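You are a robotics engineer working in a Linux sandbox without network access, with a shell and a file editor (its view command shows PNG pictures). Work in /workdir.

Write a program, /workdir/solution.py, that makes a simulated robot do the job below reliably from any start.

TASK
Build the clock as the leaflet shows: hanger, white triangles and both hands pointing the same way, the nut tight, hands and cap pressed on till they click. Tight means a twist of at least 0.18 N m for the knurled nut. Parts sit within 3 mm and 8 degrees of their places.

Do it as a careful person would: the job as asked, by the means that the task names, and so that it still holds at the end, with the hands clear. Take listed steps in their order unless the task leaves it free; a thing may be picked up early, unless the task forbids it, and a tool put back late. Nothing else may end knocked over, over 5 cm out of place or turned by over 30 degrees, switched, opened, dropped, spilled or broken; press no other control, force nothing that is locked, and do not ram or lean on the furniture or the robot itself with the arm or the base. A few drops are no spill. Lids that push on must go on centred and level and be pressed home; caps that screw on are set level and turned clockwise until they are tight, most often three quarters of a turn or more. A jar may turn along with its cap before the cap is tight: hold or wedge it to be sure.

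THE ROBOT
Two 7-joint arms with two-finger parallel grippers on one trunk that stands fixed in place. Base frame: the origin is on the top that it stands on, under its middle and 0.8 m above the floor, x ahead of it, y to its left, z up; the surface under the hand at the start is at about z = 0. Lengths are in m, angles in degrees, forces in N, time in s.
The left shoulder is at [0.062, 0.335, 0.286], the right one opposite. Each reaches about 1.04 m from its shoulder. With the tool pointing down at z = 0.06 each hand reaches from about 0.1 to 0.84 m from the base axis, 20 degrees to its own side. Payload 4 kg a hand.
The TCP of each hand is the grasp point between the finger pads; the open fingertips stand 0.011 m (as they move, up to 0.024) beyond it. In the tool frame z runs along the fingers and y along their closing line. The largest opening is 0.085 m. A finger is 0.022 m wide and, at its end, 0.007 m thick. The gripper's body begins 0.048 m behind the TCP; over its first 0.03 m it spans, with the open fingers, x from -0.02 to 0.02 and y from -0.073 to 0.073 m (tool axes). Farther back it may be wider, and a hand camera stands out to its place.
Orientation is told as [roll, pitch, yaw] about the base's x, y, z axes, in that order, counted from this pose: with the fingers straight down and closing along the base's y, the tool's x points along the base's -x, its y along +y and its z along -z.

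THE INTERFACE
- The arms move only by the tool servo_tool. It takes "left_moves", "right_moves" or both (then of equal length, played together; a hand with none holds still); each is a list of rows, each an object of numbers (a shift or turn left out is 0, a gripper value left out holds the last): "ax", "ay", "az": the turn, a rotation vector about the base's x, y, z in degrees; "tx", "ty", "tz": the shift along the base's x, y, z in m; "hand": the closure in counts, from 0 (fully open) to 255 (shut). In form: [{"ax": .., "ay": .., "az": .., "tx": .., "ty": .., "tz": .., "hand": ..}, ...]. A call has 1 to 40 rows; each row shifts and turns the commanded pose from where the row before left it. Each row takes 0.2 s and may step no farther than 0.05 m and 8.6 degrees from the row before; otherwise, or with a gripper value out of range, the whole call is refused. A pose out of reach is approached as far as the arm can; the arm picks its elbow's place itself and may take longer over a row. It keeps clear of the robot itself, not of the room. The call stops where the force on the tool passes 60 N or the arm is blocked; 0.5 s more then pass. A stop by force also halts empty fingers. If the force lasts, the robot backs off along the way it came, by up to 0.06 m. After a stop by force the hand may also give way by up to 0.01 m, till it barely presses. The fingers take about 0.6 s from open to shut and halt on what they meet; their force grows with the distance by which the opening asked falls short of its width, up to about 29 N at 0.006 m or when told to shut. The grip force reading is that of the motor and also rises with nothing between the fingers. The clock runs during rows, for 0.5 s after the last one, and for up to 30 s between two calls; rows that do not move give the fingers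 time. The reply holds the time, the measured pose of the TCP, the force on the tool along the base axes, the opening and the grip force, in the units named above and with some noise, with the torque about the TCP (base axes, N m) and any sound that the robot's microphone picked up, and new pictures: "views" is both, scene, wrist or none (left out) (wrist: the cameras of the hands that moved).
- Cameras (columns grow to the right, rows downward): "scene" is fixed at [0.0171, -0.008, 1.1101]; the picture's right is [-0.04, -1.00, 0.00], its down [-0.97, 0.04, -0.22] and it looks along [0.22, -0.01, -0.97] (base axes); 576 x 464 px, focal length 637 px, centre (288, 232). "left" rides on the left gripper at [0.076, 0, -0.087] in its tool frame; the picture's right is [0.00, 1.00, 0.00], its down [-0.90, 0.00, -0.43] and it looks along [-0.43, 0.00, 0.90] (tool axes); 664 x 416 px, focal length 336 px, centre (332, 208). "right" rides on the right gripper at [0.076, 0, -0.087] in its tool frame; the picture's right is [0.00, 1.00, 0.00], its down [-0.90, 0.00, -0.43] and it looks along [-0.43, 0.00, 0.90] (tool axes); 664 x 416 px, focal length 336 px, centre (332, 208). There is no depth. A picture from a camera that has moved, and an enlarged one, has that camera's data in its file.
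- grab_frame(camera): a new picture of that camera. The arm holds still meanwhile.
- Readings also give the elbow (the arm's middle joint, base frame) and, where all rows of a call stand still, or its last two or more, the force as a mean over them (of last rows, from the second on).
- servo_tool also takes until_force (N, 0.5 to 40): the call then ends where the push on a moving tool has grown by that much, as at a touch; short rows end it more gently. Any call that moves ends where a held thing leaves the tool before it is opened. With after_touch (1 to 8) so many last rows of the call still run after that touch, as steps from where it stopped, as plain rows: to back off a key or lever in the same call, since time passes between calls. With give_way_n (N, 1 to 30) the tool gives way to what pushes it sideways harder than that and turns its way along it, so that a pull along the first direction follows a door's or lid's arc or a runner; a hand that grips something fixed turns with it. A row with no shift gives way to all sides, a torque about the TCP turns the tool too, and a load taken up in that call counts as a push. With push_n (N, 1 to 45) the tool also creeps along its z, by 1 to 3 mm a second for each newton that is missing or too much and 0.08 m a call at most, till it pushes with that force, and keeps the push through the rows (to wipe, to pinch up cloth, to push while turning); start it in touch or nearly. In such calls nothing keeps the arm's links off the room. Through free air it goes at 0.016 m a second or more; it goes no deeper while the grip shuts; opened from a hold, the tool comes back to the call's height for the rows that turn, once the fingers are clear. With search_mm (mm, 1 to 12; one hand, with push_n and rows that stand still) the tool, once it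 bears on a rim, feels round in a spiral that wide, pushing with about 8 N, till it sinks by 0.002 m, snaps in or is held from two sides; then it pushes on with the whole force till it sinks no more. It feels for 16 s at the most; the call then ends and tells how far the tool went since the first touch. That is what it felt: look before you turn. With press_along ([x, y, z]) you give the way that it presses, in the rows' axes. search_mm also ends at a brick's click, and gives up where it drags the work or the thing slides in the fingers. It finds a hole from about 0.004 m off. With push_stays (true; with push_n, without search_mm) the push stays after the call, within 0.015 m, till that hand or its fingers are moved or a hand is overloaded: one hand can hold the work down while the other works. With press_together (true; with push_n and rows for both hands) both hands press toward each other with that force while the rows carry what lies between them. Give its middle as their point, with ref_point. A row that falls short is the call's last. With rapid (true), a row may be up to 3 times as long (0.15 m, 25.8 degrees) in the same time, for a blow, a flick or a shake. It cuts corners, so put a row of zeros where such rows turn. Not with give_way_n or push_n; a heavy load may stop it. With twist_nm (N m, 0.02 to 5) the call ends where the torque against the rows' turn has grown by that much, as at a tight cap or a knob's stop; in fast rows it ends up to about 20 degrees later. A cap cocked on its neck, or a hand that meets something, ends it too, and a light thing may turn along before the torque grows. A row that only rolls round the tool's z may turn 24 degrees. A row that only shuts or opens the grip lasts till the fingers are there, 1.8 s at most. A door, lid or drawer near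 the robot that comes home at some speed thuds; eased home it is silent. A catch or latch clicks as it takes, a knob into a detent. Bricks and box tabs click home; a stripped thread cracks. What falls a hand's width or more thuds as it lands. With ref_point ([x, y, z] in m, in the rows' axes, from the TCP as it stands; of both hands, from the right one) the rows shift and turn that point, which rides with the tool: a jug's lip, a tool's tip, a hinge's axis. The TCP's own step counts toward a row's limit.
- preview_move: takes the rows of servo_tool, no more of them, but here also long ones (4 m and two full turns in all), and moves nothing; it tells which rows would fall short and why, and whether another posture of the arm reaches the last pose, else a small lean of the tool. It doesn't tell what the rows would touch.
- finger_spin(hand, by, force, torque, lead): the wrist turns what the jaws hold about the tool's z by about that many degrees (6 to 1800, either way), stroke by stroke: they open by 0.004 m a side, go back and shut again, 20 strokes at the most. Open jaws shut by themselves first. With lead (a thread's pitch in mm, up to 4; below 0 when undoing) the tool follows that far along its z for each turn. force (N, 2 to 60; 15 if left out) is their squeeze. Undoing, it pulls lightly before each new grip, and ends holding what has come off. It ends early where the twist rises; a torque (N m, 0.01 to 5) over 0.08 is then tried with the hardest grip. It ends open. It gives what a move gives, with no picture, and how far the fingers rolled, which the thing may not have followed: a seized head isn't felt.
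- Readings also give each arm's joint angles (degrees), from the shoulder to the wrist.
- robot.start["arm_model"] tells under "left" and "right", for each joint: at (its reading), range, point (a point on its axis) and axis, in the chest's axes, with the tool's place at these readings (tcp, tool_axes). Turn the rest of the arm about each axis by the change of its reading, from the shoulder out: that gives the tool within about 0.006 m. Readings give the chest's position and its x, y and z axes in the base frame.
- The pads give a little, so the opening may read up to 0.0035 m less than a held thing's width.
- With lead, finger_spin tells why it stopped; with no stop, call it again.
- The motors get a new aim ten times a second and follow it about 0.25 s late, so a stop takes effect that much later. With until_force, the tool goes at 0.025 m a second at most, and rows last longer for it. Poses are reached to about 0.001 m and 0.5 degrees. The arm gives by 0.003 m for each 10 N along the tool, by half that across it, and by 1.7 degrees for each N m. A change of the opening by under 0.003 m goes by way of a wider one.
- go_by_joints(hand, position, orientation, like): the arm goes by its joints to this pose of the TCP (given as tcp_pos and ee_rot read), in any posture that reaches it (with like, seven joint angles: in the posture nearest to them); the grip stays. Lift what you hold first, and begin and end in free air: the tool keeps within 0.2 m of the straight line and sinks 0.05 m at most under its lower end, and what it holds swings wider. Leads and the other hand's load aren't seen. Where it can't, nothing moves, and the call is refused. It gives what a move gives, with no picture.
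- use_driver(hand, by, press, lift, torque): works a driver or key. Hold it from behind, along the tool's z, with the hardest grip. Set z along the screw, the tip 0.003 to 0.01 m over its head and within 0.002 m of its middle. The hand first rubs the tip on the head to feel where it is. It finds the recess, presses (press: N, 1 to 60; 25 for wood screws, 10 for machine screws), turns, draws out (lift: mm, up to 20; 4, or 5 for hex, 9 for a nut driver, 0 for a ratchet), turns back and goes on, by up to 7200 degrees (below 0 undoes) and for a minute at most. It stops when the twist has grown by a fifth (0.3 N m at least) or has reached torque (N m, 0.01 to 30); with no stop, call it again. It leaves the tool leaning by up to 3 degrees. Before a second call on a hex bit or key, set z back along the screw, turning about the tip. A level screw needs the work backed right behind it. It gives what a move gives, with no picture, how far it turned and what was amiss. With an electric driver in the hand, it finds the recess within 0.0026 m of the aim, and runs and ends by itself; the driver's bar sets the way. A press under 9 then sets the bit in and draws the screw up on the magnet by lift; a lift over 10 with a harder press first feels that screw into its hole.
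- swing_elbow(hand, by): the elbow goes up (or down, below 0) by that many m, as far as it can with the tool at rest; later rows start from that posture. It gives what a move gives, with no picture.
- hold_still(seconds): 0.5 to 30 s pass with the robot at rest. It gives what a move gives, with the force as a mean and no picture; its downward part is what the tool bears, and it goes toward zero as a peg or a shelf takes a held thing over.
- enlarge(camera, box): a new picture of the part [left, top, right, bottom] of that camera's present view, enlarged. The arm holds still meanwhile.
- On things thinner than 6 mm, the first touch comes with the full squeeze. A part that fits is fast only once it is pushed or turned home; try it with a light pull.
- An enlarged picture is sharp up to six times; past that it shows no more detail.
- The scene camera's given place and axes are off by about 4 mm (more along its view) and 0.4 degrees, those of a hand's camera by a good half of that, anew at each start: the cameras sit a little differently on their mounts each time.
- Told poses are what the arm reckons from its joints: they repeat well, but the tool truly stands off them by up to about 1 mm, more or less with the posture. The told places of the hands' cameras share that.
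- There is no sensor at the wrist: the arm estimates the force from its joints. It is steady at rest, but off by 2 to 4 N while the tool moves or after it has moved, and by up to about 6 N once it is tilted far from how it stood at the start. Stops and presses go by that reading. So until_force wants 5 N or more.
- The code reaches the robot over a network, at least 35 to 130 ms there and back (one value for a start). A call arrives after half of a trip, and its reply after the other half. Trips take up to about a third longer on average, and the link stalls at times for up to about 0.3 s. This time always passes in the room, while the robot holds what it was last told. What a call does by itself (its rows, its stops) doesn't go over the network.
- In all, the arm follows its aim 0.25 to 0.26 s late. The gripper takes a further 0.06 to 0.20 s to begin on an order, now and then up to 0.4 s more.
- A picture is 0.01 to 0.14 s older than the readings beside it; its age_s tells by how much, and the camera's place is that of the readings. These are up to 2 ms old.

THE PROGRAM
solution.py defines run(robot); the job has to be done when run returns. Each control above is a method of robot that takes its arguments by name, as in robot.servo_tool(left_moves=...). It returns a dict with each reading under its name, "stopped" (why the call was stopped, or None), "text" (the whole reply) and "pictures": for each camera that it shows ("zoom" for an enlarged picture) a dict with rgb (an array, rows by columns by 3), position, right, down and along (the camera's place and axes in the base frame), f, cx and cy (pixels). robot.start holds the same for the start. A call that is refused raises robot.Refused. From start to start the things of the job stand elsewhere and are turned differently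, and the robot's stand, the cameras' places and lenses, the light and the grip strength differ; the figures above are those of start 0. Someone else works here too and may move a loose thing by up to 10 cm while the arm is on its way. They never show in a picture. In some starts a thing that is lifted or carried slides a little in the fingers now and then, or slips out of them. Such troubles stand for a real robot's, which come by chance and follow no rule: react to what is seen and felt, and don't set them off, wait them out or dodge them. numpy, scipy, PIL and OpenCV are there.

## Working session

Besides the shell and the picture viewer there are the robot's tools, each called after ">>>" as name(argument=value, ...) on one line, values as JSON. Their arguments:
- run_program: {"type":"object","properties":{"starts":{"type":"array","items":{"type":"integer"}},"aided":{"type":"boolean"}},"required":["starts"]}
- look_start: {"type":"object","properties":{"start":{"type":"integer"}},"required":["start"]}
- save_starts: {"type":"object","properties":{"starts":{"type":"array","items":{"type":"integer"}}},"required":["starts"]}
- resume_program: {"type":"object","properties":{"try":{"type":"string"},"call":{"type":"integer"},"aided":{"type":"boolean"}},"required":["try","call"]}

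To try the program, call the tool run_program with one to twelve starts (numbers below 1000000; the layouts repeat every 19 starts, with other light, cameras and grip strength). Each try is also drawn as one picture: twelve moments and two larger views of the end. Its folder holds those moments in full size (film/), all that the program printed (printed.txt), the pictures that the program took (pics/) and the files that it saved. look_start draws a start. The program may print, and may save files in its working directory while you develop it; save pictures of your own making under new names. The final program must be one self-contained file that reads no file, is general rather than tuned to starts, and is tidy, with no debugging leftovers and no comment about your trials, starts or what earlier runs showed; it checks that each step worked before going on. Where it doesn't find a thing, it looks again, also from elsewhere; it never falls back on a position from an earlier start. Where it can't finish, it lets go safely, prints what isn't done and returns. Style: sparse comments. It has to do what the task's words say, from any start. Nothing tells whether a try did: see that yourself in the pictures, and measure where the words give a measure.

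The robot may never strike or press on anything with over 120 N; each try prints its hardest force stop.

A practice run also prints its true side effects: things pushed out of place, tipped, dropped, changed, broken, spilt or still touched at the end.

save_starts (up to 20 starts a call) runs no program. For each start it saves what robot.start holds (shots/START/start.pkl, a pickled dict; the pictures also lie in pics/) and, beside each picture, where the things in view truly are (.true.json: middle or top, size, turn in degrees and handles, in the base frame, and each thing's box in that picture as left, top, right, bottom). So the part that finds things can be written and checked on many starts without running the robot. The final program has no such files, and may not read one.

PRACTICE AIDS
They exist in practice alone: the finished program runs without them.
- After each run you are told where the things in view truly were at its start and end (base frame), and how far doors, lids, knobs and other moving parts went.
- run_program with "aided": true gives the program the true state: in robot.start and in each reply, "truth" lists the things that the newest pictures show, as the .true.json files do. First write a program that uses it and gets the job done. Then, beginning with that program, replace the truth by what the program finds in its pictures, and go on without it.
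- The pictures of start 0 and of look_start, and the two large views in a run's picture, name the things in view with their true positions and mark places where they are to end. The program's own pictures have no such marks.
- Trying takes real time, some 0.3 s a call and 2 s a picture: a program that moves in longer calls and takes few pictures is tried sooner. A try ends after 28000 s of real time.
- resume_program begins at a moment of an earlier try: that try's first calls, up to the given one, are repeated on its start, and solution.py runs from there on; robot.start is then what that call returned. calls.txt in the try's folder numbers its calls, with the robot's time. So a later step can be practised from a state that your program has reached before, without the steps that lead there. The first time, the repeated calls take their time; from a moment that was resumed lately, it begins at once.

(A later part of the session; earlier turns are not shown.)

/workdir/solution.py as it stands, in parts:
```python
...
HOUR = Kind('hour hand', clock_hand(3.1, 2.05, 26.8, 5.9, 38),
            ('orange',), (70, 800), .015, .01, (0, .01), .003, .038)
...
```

```bash
cd /workdir && rm -rf src_037 && cp -r src src_037 && cp solution.py final_037.py && python -c "
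import importlib.util as u
s=u.spec_from_file_location('s','solution.py'); import sys; m=u.module_from_spec(s); sys.modules['s']=m; s.loader.exec_module(m); print(m.HOUR.bulk, m.run)"; grep -n "open(\|import os\|pickle" solution.py
```

```text
[0.01266667 0.         0.005     ] <function run at 0x7f5c44519b20>
```

>>> run_program(starts=[157,158,159,160,161,162,163,165,171,172,173,175])

```text
start 157: the program ran to its end; ended at 1354 s after 750 calls; force stops 0; side effects: none; picture: runs/037_start157/film.png
truly, at the start (base frame, m): clock hanger middle [0.453, -0.095, 0.018], turned 0.0 degrees; rubber washer middle [0.217, 0.02, 0.019], turned -90.0 degrees; poured clock face middle [0.4, 0.14, 0.062], turned -90.0 degrees; steel washer middle [0.217, -0.045, 0.018], turned -90.0 degrees; hour stud middle [0.425, -0.154, 0.017], turned -50.0 degrees; hour stud middle [0.357, -0.16, 0.017], turned 33.0 degrees; knurled nut middle [0.13, 0.098, 0.005], turned -60.0 degrees; hour hand middle [0.182, 0.218, 0.014], turned 78.0 degrees; minute hand middle [0.4, 0.007, 0.014], turned -6.0 degrees; centre cap middle [0.298, 0.04, 0.015], turned 41.0 degrees; clock leaflet middle [0.595, 0.0, 0.133], turned -90.0 degrees; cup of magenta paint middle [0.416, -0.322, 0.024], turned -90.0 degrees; clock movement middle [0.335, -0.06, 0.07], turned -90.0 degrees; clock kit board middle [0.335, -0.01, 0.03], turned -90.0 degrees; cup of yellow paint middle [0.435, -0.425, 0.024], turned -160.0 degrees; cup of white paint middle [0.328, -0.336, 0.024], turned -50.0 degrees
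truly, at the end (base frame, m): clock hanger middle [0.358, -0.061, 0.054], turned -90.0 degrees; rubber washer middle [0.335, -0.061, 0.057], turned -89.0 degrees; poured clock face middle [0.336, -0.062, 0.062], turned -91.0 degrees; steel washer middle [0.335, -0.061, 0.066], turned -36.0 degrees; hour stud middle [0.338, 0.027, 0.067], turned 54.0 degrees; hour stud middle [0.394, -0.063, 0.067], turned -21.0 degrees; hour stud middle [0.334, -0.15, 0.067], turned 32.0 degrees; hour stud middle [0.277, -0.061, 0.067], turned -40.0 degrees; knurled nut middle [0.336, -0.061, 0.071], turned -155.0 degrees; hour hand middle [0.351, -0.061, 0.082], turned -90.0 degrees; minute hand middle [0.362, -0.061, 0.093], turned -90.0 degrees; centre cap middle [0.336, -0.061, 0.103], turned 22.0 degrees; wet coaster middle [0.285, 0.585, 0.063], turned 70.0 degrees; kitchen scale tare button middle [0.204, -0.675, 0.019], slid to -0.0 (shut 0.0, open 0.002); yoghurt pot middle [0.285, 0.585, 0.03], turned 30.0 degrees; kitchen scale middle [0.29, -0.62, 0.009], turned -90.0 degrees
truly, parts that move: blower switch slides from 0 (shut) to 9 (open) mm: 0 at the start, 0 to 0 on the way, 0 at the end; kitchen scale tare button slides from 0 (shut) to 2 (open) mm: -0 at the start, -0 to -0 on the way, -0 at the end
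done: finding the parts
done: hanger
done: rubber washer
done: clearing round the movement
done: face
done: steel washer
done: knurled nut
the nut is tight at about 0.3 N m
done: tightening the nut
done: squaring the face
done: stud 1
done: stud 2
the stud slipped out of the left hand
done: stud 3
done: stud 4
done: hour hand
done: minute hand
done: cap
done: last check

start 158: the program ran to its end; ended at 2532 s after 1605 calls; force stops 0; side effects: none; picture: runs/037_start158/film.png
truly, at the start (base frame, m): clock hanger middle [0.453, -0.045, 0.018], turned 0.0 degrees; rubber washer middle [0.217, 0.07, 0.019], turned -90.0 degrees; poured clock face middle [0.4, 0.19, 0.062], turned -90.0 degrees; steel washer middle [0.217, 0.005, 0.018], turned -90.0 degrees; hour stud middle [0.474, -0.141, 0.017], turned -20.0 degrees; hour stud middle [0.351, -0.126, 0.017], turned 14.0 degrees; hour stud middle [0.269, 0.13, 0.017], turned 97.0 degrees; hour stud middle [0.351, 0.086, 0.017], turned -78.0 degrees; knurled nut middle [0.182, -0.11, 0.014], turned 151.0 degrees; hour hand middle [0.129, -0.055, 0.005], turned 99.0 degrees; minute hand middle [0.146, 0.201, 0.005], turned -125.0 degrees; centre cap middle [0.377, -0.213, 0.015], turned -4.0 degrees; clock leaflet middle [0.595, 0.05, 0.133], turned -90.0 degrees; cup of magenta paint middle [0.416, -0.272, 0.024], turned -90.0 degrees; clock movement middle [0.335, -0.01, 0.07], turned -90.0 degrees; clock kit board middle [0.335, 0.04, 0.03], turned -90.0 degrees
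truly, at the end (base frame, m): poured clock face middle [0.33, -0.009, 0.062], turned -88.0 degrees; hour stud middle [0.334, -0.096, 0.067], turned -131.0 degrees; hour stud middle [0.388, -0.007, 0.067], turned 105.0 degrees; hour stud middle [0.273, -0.011, 0.067], turned 0.0 degrees; hour stud middle [0.327, 0.079, 0.067], turned -78.0 degrees; knurled nut middle [0.33, -0.009, 0.071], turned 135.0 degrees; hour hand middle [0.345, -0.009, 0.082], turned -89.0 degrees; minute hand middle [0.356, -0.009, 0.093], turned -90.0 degrees; centre cap middle [0.33, -0.009, 0.103], turned 26.0 degrees; wet coaster middle [0.285, 0.635, 0.063], turned 70.0 degrees; kitchen scale tare button middle [0.204, -0.625, 0.019], slid to -0.0 (shut 0.0, open 0.002); yoghurt pot middle [0.285, 0.635, 0.03], turned 30.0 degrees; wet coaster middle [0.295, 0.505, 0.063], turned 110.0 degrees; kitchen scale middle [0.29, -0.57, 0.009], turned -90.0 degrees; yoghurt pot middle [0.295, 0.505, 0.03], turned 30.0 degrees; cup of black paint middle [0.235, -0.395, 0.043], turned -90.0 degrees
truly, parts that move: kitchen scale tare button slides from 0 (shut) to 2 (open) mm: -0 at the start, -0 to -0 on the way, -0 at the end; blower switch slides from 0 (shut) to 9 (open) mm: 0 at the start, 0 to 0 on the way, 0 at the end
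done: finding the parts
done: hanger
done: rubber washer
done: clearing round the movement
done: face
done: steel washer
done: knurled nut
the nut is tight at about 0.3 N m
done: tightening the nut
done: squaring the face
done: stud 1
done: stud 2
done: stud 3
done: stud 4
done: hour hand
done: minute hand
done: cap
done: last check

start 159: the program ran to its end; ended at 382 s after 270 calls; force stops 0; side effects: none; picture: runs/037_start159/film.png
truly, at the start (base frame, m): clock hanger middle [0.453, 0.005, 0.018], turned 0.0 degrees; rubber washer middle [0.217, 0.12, 0.019], turned -90.0 degrees; poured clock face middle [0.4, 0.24, 0.062], turned -90.0 degrees; steel washer middle [0.217, 0.055, 0.018], turned -90.0 degrees; hour stud middle [0.136, -0.102, 0.008], turned 156.0 degrees; hour stud middle [0.19, 0.176, 0.017], turned -84.0 degrees; hour stud middle [0.26, 0.033, 0.017], turned 45.0 degrees; hour stud middle [0.339, 0.111, 0.017], turned -175.0 degrees; knurled nut middle [0.265, 0.104, 0.014], turned -146.0 degrees; minute hand middle [0.101, -0.007, 0.005], turned 131.0 degrees; centre cap middle [0.183, 0.044, 0.015], turned -109.0 degrees; cup of magenta paint middle [0.416, -0.222, 0.024], turned -90.0 degrees; clock movement middle [0.335, 0.04, 0.07], turned -90.0 degrees; cup of white paint middle [0.328, -0.236, 0.024], turned -50.0 degrees; clock leaflet middle [0.595, 0.1, 0.133], turned -90.0 degrees; cup of yellow paint middle [0.435, -0.325, 0.024], turned -160.0 degrees
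truly, at the end (base frame, m): clock hanger middle [0.359, 0.038, 0.054], turned -90.0 degrees; rubber washer middle [0.336, 0.039, 0.057], turned -111.0 degrees; poured clock face middle [0.4, 0.24, 0.062], turned -90.0 degrees; steel washer middle [0.217, 0.055, 0.018], turned -90.0 degrees; hour stud middle [0.136, -0.102, 0.008], turned 156.0 degrees; hour stud middle [0.19, 0.176, 0.017], turned -84.0 degrees; hour stud middle [0.214, -0.042, 0.017], turned 24.0 degrees; hour stud middle [0.35, 0.11, 0.016], turned -87.0 degrees; knurled nut middle [0.255, 0.179, 0.014], turned -152.0 degrees; hour hand middle [0.068, 0.056, 0.005], turned 120.0 degrees; minute hand middle [0.101, -0.007, 0.005], turned 131.0 degrees; centre cap middle [0.183, 0.044, 0.015], turned -109.0 degrees; wet coaster middle [0.285, 0.685, 0.063], turned 70.0 degrees; wet coaster middle [0.295, 0.555, 0.063], turned 110.0 degrees; yoghurt pot middle [0.285, 0.685, 0.03], turned 30.0 degrees; kitchen scale tare button middle [0.204, -0.575, 0.019], slid to -0.0 (shut 0.0, open 0.002)
truly, parts that move: blower switch slides from 0 (shut) to 9 (open) mm: 0 at the start, 0 to 0 on the way, 0 at the end; kitchen scale tare button slides from 0 (shut) to 2 (open) mm: -0 at the start, -0 to -0 on the way, -0 at the end
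done: finding the parts
done: hanger
done: rubber washer
the stud lies where no hand can take it; not done: clearing round the movement, face, steel washer, knurled nut, tightening the nut, squaring the face, stud 1, stud 2, stud 3, stud 4, hour hand, minute hand, cap, last check

start 160: the program ran to its end; ended at 1184 s after 634 calls; force stops 0; side effects: none; picture: runs/037_start160/film.png
truly, at the start (base frame, m): clock hanger middle [0.453, -0.195, 0.018], turned 0.0 degrees; rubber washer middle [0.217, -0.08, 0.019], turned -90.0 degrees; poured clock face middle [0.4, 0.04, 0.062], turned -90.0 degrees; steel washer middle [0.217, -0.145, 0.018], turned -90.0 degrees; hour stud middle [0.182, -0.126, 0.017], turned -59.0 degrees; hour stud middle [0.419, -0.192, 0.017], turned 69.0 degrees; hour stud middle [0.407, -0.265, 0.017], turned -36.0 degrees; hour stud middle [0.315, -0.014, 0.017], turned -170.0 degrees; knurled nut middle [0.269, -0.025, 0.014], turned -76.0 degrees; hour hand middle [0.108, 0.098, 0.005], turned 59.0 degrees; minute hand middle [0.181, 0.02, 0.015], turned -143.0 degrees; centre cap middle [0.27, -0.193, 0.015], turned -7.0 degrees; cup of magenta paint middle [0.416, -0.422, 0.024], turned -90.0 degrees; cup of yellow paint middle [0.435, -0.525, 0.024], turned -160.0 degrees; cup of white paint middle [0.328, -0.436, 0.024], turned -50.0 degrees; cup of purple paint middle [0.345, -0.53, 0.024], turned -159.0 degrees
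truly, at the end (base frame, m): clock hanger middle [0.359, -0.162, 0.054], turned -92.0 degrees; rubber washer middle [0.335, -0.162, 0.057], turned -114.0 degrees; poured clock face middle [0.335, -0.162, 0.062], turned -91.0 degrees; steel washer middle [0.335, -0.161, 0.066], turned -63.0 degrees; hour stud middle [0.334, -0.25, 0.067], turned -44.0 degrees; hour stud middle [0.336, -0.073, 0.067], turned 61.0 degrees; hour stud middle [0.277, -0.161, 0.067], turned 176.0 degrees; knurled nut middle [0.336, -0.161, 0.071], turned -125.0 degrees; hour hand middle [0.351, -0.161, 0.082], turned -90.0 degrees; minute hand middle [0.362, -0.161, 0.093], turned -91.0 degrees; centre cap middle [0.336, -0.161, 0.105], turned 3.0 degrees; cup of black paint middle [0.235, -0.545, 0.043], turned -90.0 degrees; wet coaster middle [0.285, 0.485, 0.063], turned 70.0 degrees; kitchen scale tare button middle [0.204, -0.775, 0.019], slid to -0.0 (shut 0.0, open 0.002); kitchen scale middle [0.29, -0.72, 0.009], turned -90.0 degrees; yoghurt pot middle [0.285, 0.485, 0.03], turned 30.0 degrees
truly, parts that move: blower switch slides from 0 (shut) to 9 (open) mm: 0 at the start, 0 to 0 on the way, 0 at the end; kitchen scale tare button slides from 0 (shut) to 2 (open) mm: -0 at the start, -0 to -0 on the way, -0 at the end
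done: finding the parts
done: hanger
done: rubber washer
done: clearing round the movement
done: face
done: steel washer
done: knurled nut
the nut is tight at about 0.3 N m
done: tightening the nut
done: squaring the face
done: stud 1
done: stud 2
done: stud 3
done: stud 4
done: hour hand
done: minute hand
done: cap
done: last check

start 161: the program ran to its end; ended at 1092 s after 649 calls; force stops 0; side effects: none; picture: runs/037_start161/film.png
truly, at the start (base frame, m): clock hanger middle [0.403, -0.145, 0.018], turned 0.0 degrees; rubber washer middle [0.167, -0.03, 0.019], turned -90.0 degrees; poured clock face middle [0.35, 0.09, 0.062], turned -90.0 degrees; steel washer middle [0.167, -0.095, 0.018], turned -90.0 degrees; hour stud middle [0.271, 0.0, 0.017], turned 36.0 degrees; hour stud middle [0.351, -0.095, 0.017], turned -133.0 degrees; hour stud middle [0.093, -0.254, 0.008], turned 45.0 degrees; hour stud middle [0.21, -0.15, 0.017], turned 140.0 degrees; knurled nut middle [0.262, 0.127, 0.014], turned 48.0 degrees; hour hand middle [0.139, 0.189, 0.014], turned -45.0 degrees; centre cap middle [0.38, -0.031, 0.015], turned -62.0 degrees; clock leaflet middle [0.545, -0.05, 0.133], turned -90.0 degrees; cup of magenta paint middle [0.366, -0.372, 0.024], turned -90.0 degrees; cup of yellow paint middle [0.385, -0.475, 0.024], turned -160.0 degrees; cup of white paint middle [0.278, -0.386, 0.024], turned -50.0 degrees; cup of purple paint middle [0.295, -0.48, 0.024], turned -159.0 degrees
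truly, at the end (base frame, m): clock hanger middle [0.308, -0.112, 0.054], turned -92.0 degrees; rubber washer middle [0.284, -0.111, 0.057], turned -111.0 degrees; poured clock face middle [0.285, -0.112, 0.062], turned -91.0 degrees; steel washer middle [0.285, -0.111, 0.066], turned -46.0 degrees; hour stud middle [0.226, -0.111, 0.067], turned 1.0 degrees; hour stud middle [0.342, -0.113, 0.067], turned -50.0 degrees; hour stud middle [0.286, -0.024, 0.067], turned 66.0 degrees; hour stud middle [0.282, -0.199, 0.067], turned 166.0 degrees; knurled nut middle [0.285, -0.111, 0.071], turned 2.0 degrees; hour hand middle [0.3, -0.111, 0.082], turned -90.0 degrees; minute hand middle [0.311, -0.111, 0.093], turned -90.0 degrees; centre cap middle [0.285, -0.111, 0.103], turned -76.0 degrees; wet coaster middle [0.235, 0.535, 0.063], turned 70.0 degrees; kitchen scale tare button middle [0.154, -0.725, 0.019], slid to -0.0 (shut 0.0, open 0.002); kitchen scale middle [0.24, -0.67, 0.009], turned -90.0 degrees; yoghurt pot middle [0.235, 0.535, 0.03], turned 30.0 degrees
truly, parts that move: blower switch slides from 0 (shut) to 9 (open) mm: 0 at the start, 0 to 0 on the way, 0 at the end; kitchen scale tare button slides from 0 (shut) to 2 (open) mm: -0 at the start, -0 to -0 on the way, -0 at the end
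done: finding the parts
done: hanger
done: rubber washer
done: clearing round the movement
done: face
done: steel washer
done: knurled nut
the nut is tight at about 0.3 N m
done: tightening the nut
done: squaring the face
done: stud 1
done: stud 2
done: stud 3
done: stud 4
done: hour hand
done: minute hand
done: cap
done: last check

start 162: the program ran to its end; ended at 1136 s after 556 calls; force stops 0; side effects: none; picture: runs/037_start162/film.png
truly, at the start (base frame, m): clock hanger middle [0.453, 0.005, 0.018], turned 0.0 degrees; rubber washer middle [0.217, 0.12, 0.019], turned -90.0 degrees; poured clock face middle [0.4, 0.24, 0.062], turned -90.0 degrees; steel washer middle [0.217, 0.055, 0.018], turned -90.0 degrees; hour stud middle [0.262, -0.184, 0.008], turned -5.0 degrees; hour stud middle [0.417, -0.11, 0.017], turned -33.0 degrees; hour stud middle [0.3, -0.066, 0.017], turned 49.0 degrees; hour stud middle [0.185, -0.129, 0.017], turned 63.0 degrees; knurled nut middle [0.112, -0.009, 0.005], turned 59.0 degrees; hour hand middle [0.213, 0.182, 0.014], turned -18.0 degrees; minute hand middle [0.061, 0.132, 0.005], turned 141.0 degrees; centre cap middle [0.474, 0.099, 0.015], turned -52.0 degrees; clock leaflet middle [0.595, 0.1, 0.133], turned -90.0 degrees; clock kit board middle [0.335, 0.09, 0.03], turned -90.0 degrees; clock movement middle [0.335, 0.04, 0.07], turned -90.0 degrees; blower switch middle [0.49, 0.446, 0.043], slid to 0.0 (shut 0.0, open 0.009)
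truly, at the end (base frame, m): clock hanger middle [0.358, 0.04, 0.054], turned -91.0 degrees; rubber washer middle [0.335, 0.041, 0.057], turned -17.0 degrees; poured clock face middle [0.335, 0.041, 0.062], turned -92.0 degrees; steel washer middle [0.335, 0.041, 0.066], turned -66.0 degrees; hour stud middle [0.339, 0.13, 0.067], turned -7.0 degrees; hour stud middle [0.393, 0.039, 0.067], turned -4.0 degrees; hour stud middle [0.332, -0.046, 0.067], turned 81.0 degrees; hour stud middle [0.277, 0.044, 0.067], turned 88.0 degrees; knurled nut middle [0.335, 0.041, 0.071], turned 23.0 degrees; hour hand middle [0.35, 0.041, 0.082], turned -90.0 degrees; minute hand middle [0.361, 0.041, 0.093], turned -90.0 degrees; centre cap middle [0.335, 0.041, 0.103], turned -85.0 degrees; wet coaster middle [0.285, 0.685, 0.063], turned 70.0 degrees; wet coaster middle [0.295, 0.555, 0.063], turned 110.0 degrees; yoghurt pot middle [0.285, 0.685, 0.03], turned 30.0 degrees; kitchen scale tare button middle [0.204, -0.575, 0.019], slid to -0.0 (shut 0.0, open 0.002)
truly, parts that move: blower switch slides from 0 (shut) to 9 (open) mm: 0 at the start, 0 to 0 on the way, 0 at the end; kitchen scale tare button slides from 0 (shut) to 2 (open) mm: -0 at the start, -0 to -0 on the way, -0 at the end
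done: finding the parts
done: hanger
done: rubber washer
done: clearing round the movement
done: face
done: steel washer
done: knurled nut
the nut is tight at about 0.3 N m
done: tightening the nut
done: squaring the face
done: stud 1
done: stud 2
done: stud 3
done: stud 4
done: hour hand
done: minute hand
done: cap
done: last check

start 163: the program ran to its end; ended at 1090 s after 644 calls; force stops 0; side effects: none; picture: runs/037_start163/film.png
truly, at the start (base frame, m): clock hanger middle [0.453, -0.195, 0.018], turned 0.0 degrees; rubber washer middle [0.217, -0.08, 0.019], turned -90.0 degrees; poured clock face middle [0.4, 0.04, 0.062], turned -90.0 degrees; steel washer middle [0.217, -0.145, 0.018], turned -90.0 degrees; hour stud middle [0.352, -0.083, 0.017], turned 100.0 degrees; hour stud middle [0.166, -0.158, 0.008], turned -131.0 degrees; hour stud middle [0.38, -0.362, 0.017], turned 137.0 degrees; knurled nut middle [0.451, -0.321, 0.014], turned -48.0 degrees; hour hand middle [0.304, -0.044, 0.014], turned 93.0 degrees; minute hand middle [0.106, -0.118, 0.005], turned 101.0 degrees; centre cap middle [0.416, -0.151, 0.015], turned -15.0 degrees; clock leaflet middle [0.595, -0.1, 0.133], turned -90.0 degrees; cup of magenta paint middle [0.416, -0.422, 0.024], turned -90.0 degrees; cup of yellow paint middle [0.435, -0.525, 0.024], turned -160.0 degrees; cup of white paint middle [0.328, -0.436, 0.024], turned -50.0 degrees; cup of purple paint middle [0.345, -0.53, 0.024], turned -159.0 degrees
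truly, at the end (base frame, m): clock hanger middle [0.358, -0.161, 0.054], turned -92.0 degrees; rubber washer middle [0.336, -0.16, 0.057], turned -89.0 degrees; poured clock face middle [0.335, -0.161, 0.062], turned -89.0 degrees; steel washer middle [0.335, -0.16, 0.066], turned -45.0 degrees; hour stud middle [0.277, -0.162, 0.067], turned 109.0 degrees; hour stud middle [0.334, -0.072, 0.067], turned -142.0 degrees; hour stud middle [0.337, -0.249, 0.067], turned -116.0 degrees; hour stud middle [0.392, -0.159, 0.067], turned -173.0 degrees; knurled nut middle [0.335, -0.16, 0.071], turned -16.0 degrees; hour hand middle [0.351, -0.16, 0.082], turned -90.0 degrees; minute hand middle [0.362, -0.16, 0.093], turned -90.0 degrees; centre cap middle [0.335, -0.16, 0.103], turned -36.0 degrees; cup of black paint middle [0.235, -0.545, 0.043], turned -90.0 degrees; wet coaster middle [0.285, 0.485, 0.063], turned 70.0 degrees; kitchen scale tare button middle [0.204, -0.775, 0.019], slid to -0.0 (shut 0.0, open 0.002); kitchen scale middle [0.29, -0.72, 0.009], turned -90.0 degrees
truly, parts that move: blower switch slides from 0 (shut) to 9 (open) mm: 0 at the start, 0 to 0 on the way, 0 at the end; kitchen scale tare button slides from 0 (shut) to 2 (open) mm: -0 at the start, -0 to -0 on the way, -0 at the end
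done: finding the parts
done: hanger
done: rubber washer
done: clearing round the movement
done: face
done: steel washer
done: knurled nut
the nut is tight at about 0.3 N m
done: tightening the nut
done: squaring the face
done: stud 1
done: stud 2
done: stud 3
done: stud 4
done: hour hand
done: minute hand
done: cap
done: last check

start 165: the program ran to its end; ended at 1141 s after 657 calls; force stops 0; side effects: none; picture: runs/037_start165/film.png
truly, at the start (base frame, m): clock hanger middle [0.403, -0.045, 0.018], turned 0.0 degrees; rubber washer middle [0.167, 0.07, 0.019], turned -90.0 degrees; poured clock face middle [0.35, 0.19, 0.062], turned -90.0 degrees; steel washer middle [0.167, 0.005, 0.018], turned -90.0 degrees; hour stud middle [0.267, -0.128, 0.017], turned -136.0 degrees; hour stud middle [0.349, 0.029, 0.017], turned 80.0 degrees; hour stud middle [0.404, -0.128, 0.017], turned 167.0 degrees; knurled nut middle [0.081, -0.036, 0.005], turned -29.0 degrees; hour hand middle [0.298, 0.373, 0.005], turned 103.0 degrees; minute hand middle [0.22, 0.089, 0.014], turned 166.0 degrees; centre cap middle [0.08, 0.096, 0.006], turned 72.0 degrees; clock movement middle [0.285, -0.01, 0.07], turned -90.0 degrees; clock leaflet middle [0.545, 0.05, 0.133], turned -90.0 degrees; clock kit board middle [0.285, 0.04, 0.03], turned -90.0 degrees; blower switch middle [0.44, 0.395, 0.043], slid to 0.0 (shut 0.0, open 0.009); cup of magenta paint middle [0.366, -0.272, 0.024], turned -90.0 degrees
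truly, at the end (base frame, m): clock hanger middle [0.308, -0.011, 0.054], turned -92.0 degrees; rubber washer middle [0.285, -0.01, 0.057], turned -110.0 degrees; poured clock face middle [0.285, -0.009, 0.062], turned -89.0 degrees; hour stud middle [0.286, -0.098, 0.067], turned -133.0 degrees; hour stud middle [0.227, -0.011, 0.067], turned 27.0 degrees; hour stud middle [0.284, 0.078, 0.067], turned 101.0 degrees; hour stud middle [0.343, -0.009, 0.067], turned 153.0 degrees; knurled nut middle [0.285, -0.01, 0.071], turned 96.0 degrees; hour hand middle [0.3, -0.01, 0.082], turned -90.0 degrees; minute hand middle [0.311, -0.01, 0.093], turned -89.0 degrees; centre cap middle [0.285, -0.01, 0.103], turned 28.0 degrees; wet coaster middle [0.235, 0.635, 0.063], turned 70.0 degrees; yoghurt pot middle [0.235, 0.635, 0.03], turned 30.0 degrees; wet coaster middle [0.245, 0.505, 0.063], turned 110.0 degrees; kitchen scale tare button middle [0.154, -0.625, 0.019], slid to -0.0 (shut 0.0, open 0.002); kitchen scale middle [0.24, -0.57, 0.009], turned -90.0 degrees
truly, parts that move: blower switch slides from 0 (shut) to 9 (open) mm: 0 at the start, 0 to 0 on the way, 0 at the end; kitchen scale tare button slides from 0 (shut) to 2 (open) mm: -0 at the start, -0 to -0 on the way, -0 at the end
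done: finding the parts
done: hanger
done: rubber washer
done: clearing round the movement
done: face
done: steel washer
done: knurled nut
the nut is tight at about 0.3 N m
done: tightening the nut
done: squaring the face
done: stud 1
done: stud 2
done: stud 3
done: stud 4
done: hour hand
done: minute hand
done: cap
done: last check

start 171: the program ran to its end; ended at 1448 s after 818 calls; force stops 0; side effects: none; picture: runs/037_start171/film.png
truly, at the start (base frame, m): clock hanger middle [0.453, -0.145, 0.018], turned 0.0 degrees; rubber washer middle [0.217, -0.03, 0.019], turned -90.0 degrees; poured clock face middle [0.4, 0.09, 0.062], turned -90.0 degrees; steel washer middle [0.217, -0.095, 0.018], turned -90.0 degrees; hour stud middle [0.306, -0.312, 0.017], turned -80.0 degrees; hour stud middle [0.145, -0.177, 0.008], turned -132.0 degrees; hour stud middle [0.258, -0.191, 0.017], turned -126.0 degrees; hour stud middle [0.184, -0.3, 0.017], turned -132.0 degrees; knurled nut middle [0.309, 0.148, 0.014], turned 6.0 degrees; hour hand middle [0.09, 0.014, 0.005], turned -121.0 degrees; minute hand middle [0.234, 0.272, 0.005], turned 96.0 degrees; centre cap middle [0.114, -0.266, 0.006], turned 102.0 degrees; cup of yellow paint middle [0.435, -0.475, 0.024], turned -160.0 degrees; cup of purple paint middle [0.345, -0.48, 0.024], turned -159.0 degrees; cup of magenta paint middle [0.416, -0.372, 0.024], turned -90.0 degrees; cup of white paint middle [0.328, -0.386, 0.024], turned -50.0 degrees
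truly, at the end (base frame, m): clock hanger middle [0.359, -0.111, 0.054], turned -91.0 degrees; rubber washer middle [0.336, -0.11, 0.057], turned -90.0 degrees; poured clock face middle [0.336, -0.11, 0.062], turned -90.0 degrees; steel washer middle [0.336, -0.111, 0.066], turned -48.0 degrees; hour stud middle [0.337, -0.198, 0.067], turned -65.0 degrees; hour stud middle [0.335, -0.023, 0.067], turned -14.0 degrees; hour stud middle [0.395, -0.11, 0.067], turned -98.0 degrees; hour stud middle [0.278, -0.111, 0.067], turned -118.0 degrees; knurled nut middle [0.336, -0.111, 0.071], turned 8.0 degrees; hour hand middle [0.351, -0.111, 0.082], turned -89.0 degrees; minute hand middle [0.362, -0.111, 0.093], turned -90.0 degrees; centre cap middle [0.336, -0.111, 0.105], turned 82.0 degrees; wet coaster middle [0.285, 0.535, 0.063], turned 70.0 degrees; kitchen scale tare button middle [0.204, -0.725, 0.019], slid to -0.0 (shut 0.0, open 0.002); cup of black paint middle [0.235, -0.495, 0.043], turned -90.0 degrees; yoghurt pot middle [0.285, 0.535, 0.03], turned 30.0 degrees
truly, parts that move: blower switch slides from 0 (shut) to 9 (open) mm: 0 at the start, 0 to 0 on the way, 0 at the end; kitchen scale tare button slides from 0 (shut) to 2 (open) mm: -0 at the start, -0 to -0 on the way, -0 at the end
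done: finding the parts
done: hanger
done: rubber washer
done: clearing round the movement
done: face
done: steel washer
done: knurled nut
the nut is tight at about 0.29 N m
done: tightening the nut
done: squaring the face
done: stud 1
done: stud 2
done: stud 3
done: stud 4
done: hour hand
done: minute hand
done: cap
done: last check

start 172: the program ran to its end; ended at 1127 s after 646 calls; force stops 0; side effects: none; picture: runs/037_start172/film.png
truly, at the start (base frame, m): clock hanger middle [0.453, -0.195, 0.018], turned 0.0 degrees; rubber washer middle [0.217, -0.08, 0.019], turned -90.0 degrees; poured clock face middle [0.4, 0.04, 0.062], turned -90.0 degrees; steel washer middle [0.217, -0.145, 0.018], turned -90.0 degrees; hour stud middle [0.154, -0.167, 0.008], turned 69.0 degrees; hour stud middle [0.239, -0.325, 0.017], turned 41.0 degrees; hour stud middle [0.286, -0.041, 0.017], turned -112.0 degrees; hour stud middle [0.434, -0.11, 0.017], turned -91.0 degrees; knurled nut middle [0.268, -0.255, 0.014], turned 81.0 degrees; hour hand middle [0.092, 0.123, 0.005], turned -7.0 degrees; minute hand middle [0.249, 0.093, 0.014], turned -1.0 degrees; centre cap middle [0.338, -0.29, 0.015], turned 29.0 degrees; clock movement middle [0.335, -0.16, 0.07], turned -90.0 degrees; blower switch middle [0.49, 0.246, 0.043], slid to 0.0 (shut 0.0, open 0.009); clock leaflet middle [0.595, -0.1, 0.133], turned -90.0 degrees; cup of magenta paint middle [0.416, -0.422, 0.024], turned -90.0 degrees
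truly, at the end (base frame, m): clock hanger middle [0.357, -0.16, 0.054], turned -91.0 degrees; rubber washer middle [0.335, -0.16, 0.057], turned -101.0 degrees; poured clock face middle [0.334, -0.16, 0.062], turned -91.0 degrees; steel washer middle [0.334, -0.16, 0.066], turned -53.0 degrees; hour stud middle [0.335, -0.072, 0.067], turned 33.0 degrees; hour stud middle [0.333, -0.248, 0.067], turned 54.0 degrees; hour stud middle [0.276, -0.16, 0.067], turned -97.0 degrees; hour stud middle [0.392, -0.16, 0.067], turned -77.0 degrees; knurled nut middle [0.335, -0.159, 0.071], turned -165.0 degrees; hour hand middle [0.35, -0.159, 0.082], turned -90.0 degrees; minute hand middle [0.361, -0.159, 0.093], turned -90.0 degrees; centre cap middle [0.335, -0.159, 0.103], turned 74.0 degrees; cup of black paint middle [0.235, -0.545, 0.043], turned -90.0 degrees; wet coaster middle [0.285, 0.485, 0.063], turned 70.0 degrees; kitchen scale tare button middle [0.204, -0.775, 0.019], slid to -0.0 (shut 0.0, open 0.002); kitchen scale middle [0.29, -0.72, 0.009], turned -90.0 degrees
truly, parts that move: blower switch slides from 0 (shut) to 9 (open) mm: 0 at the start, 0 to 0 on the way, 0 at the end; kitchen scale tare button slides from 0 (shut) to 2 (open) mm: -0 at the start, -0 to -0 on the way, -0 at the end
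done: finding the parts
done: hanger
done: rubber washer
done: clearing round the movement
done: face
done: steel washer
done: knurled nut
the nut is tight at about 0.3 N m
done: tightening the nut
done: squaring the face
done: stud 1
done: stud 2
done: stud 3
done: stud 4
done: hour hand
done: minute hand
done: cap
done: last check

start 173: the program ran to its end; ended at 1115 s after 633 calls; force stops 0; side effects: none; picture: runs/037_start173/film.png
truly, at the start (base frame, m): clock hanger middle [0.403, -0.095, 0.018], turned 0.0 degrees; rubber washer middle [0.167, 0.02, 0.019], turned -90.0 degrees; poured clock face middle [0.35, 0.14, 0.062], turned -90.0 degrees; steel washer middle [0.167, -0.045, 0.018], turned -90.0 degrees; hour stud middle [0.12, -0.199, 0.008], turned 105.0 degrees; hour stud middle [0.136, -0.269, 0.017], turned -8.0 degrees; hour stud middle [0.34, -0.182, 0.017], turned 150.0 degrees; hour stud middle [0.238, -0.239, 0.017], turned 31.0 degrees; knurled nut middle [0.404, -0.177, 0.014], turned 178.0 degrees; hour hand middle [0.122, -0.115, 0.008], turned 176.0 degrees; minute hand middle [0.383, -0.014, 0.014], turned -56.0 degrees; centre cap middle [0.248, 0.113, 0.015], turned -10.0 degrees; clock leaflet middle [0.545, 0.0, 0.133], turned -90.0 degrees; mixing cup middle [0.435, -0.535, 0.043], turned -90.0 degrees; cup of yellow paint middle [0.385, -0.425, 0.024], turned -160.0 degrees; sponge middle [0.524, -0.439, 0.016]
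truly, at the end (base frame, m): clock hanger middle [0.309, -0.061, 0.054], turned -92.0 degrees; rubber washer middle [0.285, -0.06, 0.057], turned -108.0 degrees; poured clock face middle [0.285, -0.062, 0.062], turned -90.0 degrees; steel washer middle [0.285, -0.061, 0.066], turned -46.0 degrees; hour stud middle [0.227, -0.062, 0.067], turned 136.0 degrees; hour stud middle [0.285, 0.026, 0.067], turned -67.0 degrees; hour stud middle [0.342, -0.061, 0.067], turned -179.0 degrees; hour stud middle [0.285, -0.15, 0.067], turned 48.0 degrees; knurled nut middle [0.286, -0.061, 0.071], turned -103.0 degrees; hour hand middle [0.301, -0.061, 0.082], turned -90.0 degrees; minute hand middle [0.312, -0.061, 0.093], turned -90.0 degrees; centre cap middle [0.286, -0.061, 0.103], turned -10.0 degrees; wet coaster middle [0.235, 0.585, 0.063], turned 70.0 degrees; kitchen scale tare button middle [0.154, -0.675, 0.019], slid to -0.0 (shut 0.0, open 0.002); yoghurt pot middle [0.235, 0.585, 0.03], turned 30.0 degrees; kitchen scale middle [0.24, -0.62, 0.009], turned -90.0 degrees
truly, parts that move: blower switch slides from 0 (shut) to 9 (open) mm: 0 at the start, 0 to 0 on the way, 0 at the end; kitchen scale tare button slides from 0 (shut) to 2 (open) mm: -0 at the start, -0 to -0 on the way, -0 at the end
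done: finding the parts
done: hanger
done: rubber washer
done: clearing round the movement
done: face
done: steel washer
done: knurled nut
the nut is tight at about 0.3 N m
done: tightening the nut
done: squaring the face
done: stud 1
done: stud 2
done: stud 3
the stud slipped out of the left hand
done: stud 4
done: hour hand
done: minute hand
done: cap
done: last check

start 175: the program ran to its end; ended at 1120 s after 647 calls; force stops 0; side effects: none; picture: runs/037_start175/film.png
truly, at the start (base frame, m): clock hanger middle [0.403, -0.045, 0.018], turned 0.0 degrees; rubber washer middle [0.167, 0.07, 0.019], turned -90.0 degrees; poured clock face middle [0.35, 0.19, 0.062], turned -90.0 degrees; steel washer middle [0.167, 0.005, 0.018], turned -90.0 degrees; hour stud middle [0.293, 0.091, 0.017], turned 54.0 degrees; hour stud middle [0.346, -0.12, 0.017], turned 125.0 degrees; hour stud middle [0.074, -0.057, 0.006], turned 173.0 degrees; hour stud middle [0.252, -0.135, 0.017], turned -53.0 degrees; knurled nut middle [0.068, -0.113, 0.005], turned 61.0 degrees; hour hand middle [0.143, 0.35, 0.005], turned 1.0 degrees; minute hand middle [0.154, 0.227, 0.014], turned -134.0 degrees; centre cap middle [0.163, -0.051, 0.015], turned -146.0 degrees; jar lid middle [0.686, 0.395, 0.092], turned -74.0 degrees; blower switch middle [0.44, 0.395, 0.043], slid to 0.0 (shut 0.0, open 0.009); jar lid middle [0.71, 0.312, 0.092], turned -101.0 degrees; mini blower middle [0.413, 0.444, 0.024], turned -90.0 degrees
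truly, at the end (base frame, m): clock hanger middle [0.309, -0.01, 0.054], turned -90.0 degrees; rubber washer middle [0.285, -0.01, 0.057], turned -107.0 degrees; poured clock face middle [0.285, -0.01, 0.062], turned -89.0 degrees; steel washer middle [0.285, -0.01, 0.066], turned -27.0 degrees; hour stud middle [0.227, -0.011, 0.067], turned 24.0 degrees; hour stud middle [0.343, -0.009, 0.067], turned 151.0 degrees; hour stud middle [0.285, 0.078, 0.067], turned 155.0 degrees; hour stud middle [0.286, -0.098, 0.067], turned -9.0 degrees; knurled nut middle [0.286, -0.009, 0.071], turned 44.0 degrees; hour hand middle [0.301, -0.009, 0.082], turned -90.0 degrees; minute hand middle [0.312, -0.009, 0.093], turned -90.0 degrees; centre cap middle [0.286, -0.009, 0.103], turned -161.0 degrees; wet coaster middle [0.235, 0.635, 0.063], turned 70.0 degrees; yoghurt pot middle [0.235, 0.635, 0.03], turned 30.0 degrees; wet coaster middle [0.245, 0.505, 0.063], turned 110.0 degrees; kitchen scale tare button middle [0.154, -0.625, 0.019], slid to -0.0 (shut 0.0, open 0.002)
truly, parts that move: blower switch slides from 0 (shut) to 9 (open) mm: 0 at the start, 0 to 0 on the way, 0 at the end; kitchen scale tare button slides from 0 (shut) to 2 (open) mm: -0 at the start, -0 to -0 on the way, -0 at the end
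done: finding the parts
done: hanger
done: rubber washer
done: clearing round the movement
done: face
done: steel washer
done: knurled nut
the nut is tight at about 0.3 N m
done: tightening the nut
done: squaring the face
done: stud 1
done: stud 2
done: stud 3
done: stud 4
done: hour hand
done: minute hand
done: cap
done: last check
```

```bash
cd /workdir; ls; ls -d */ | head -50; ls runs 2>/dev/null | tail -15
```

```text
__pycache__
build.sh
core.py
dat.py
dev.py
devtail.py
devtail_dbg.py
dv.py
ed.py
final_037.py
hook.py
hs.pkl
hs.py
known.pkl
lay.py
lg.sh
lint.py
mkset.py
mont.py
mounts.pkl
p1.py
p2.py
pics
pvD.pkl
runs
shots
solution.py
src
src_031
src_033
src_035
src_036
src_037
st.py
start0
syn.py
t_hg.py
t_hold.py
t_hole.py
t_id.py
t_ih.py
t_mc.py
t_pg.py
t_pv.py
t_rec.py
t_roll.py
t_roll2.py
t_sd.py
t_shaft.py
t_shaft2.py
t_stir.py
t_stud.py
t_tri.py
t_up.py
tl.py
tr.py
truth.py
v
vt.py
__pycache__/
pics/
runs/
shots/
src/
src_031/
src_033/
src_035/
src_036/
src_037/
start0/
v/
036_start154
036_start155
036_start156
037_start157
037_start158
037_start159
037_start160
037_start161
037_start162
037_start163
037_start165
037_start171
037_start172
037_start173
037_start175
```

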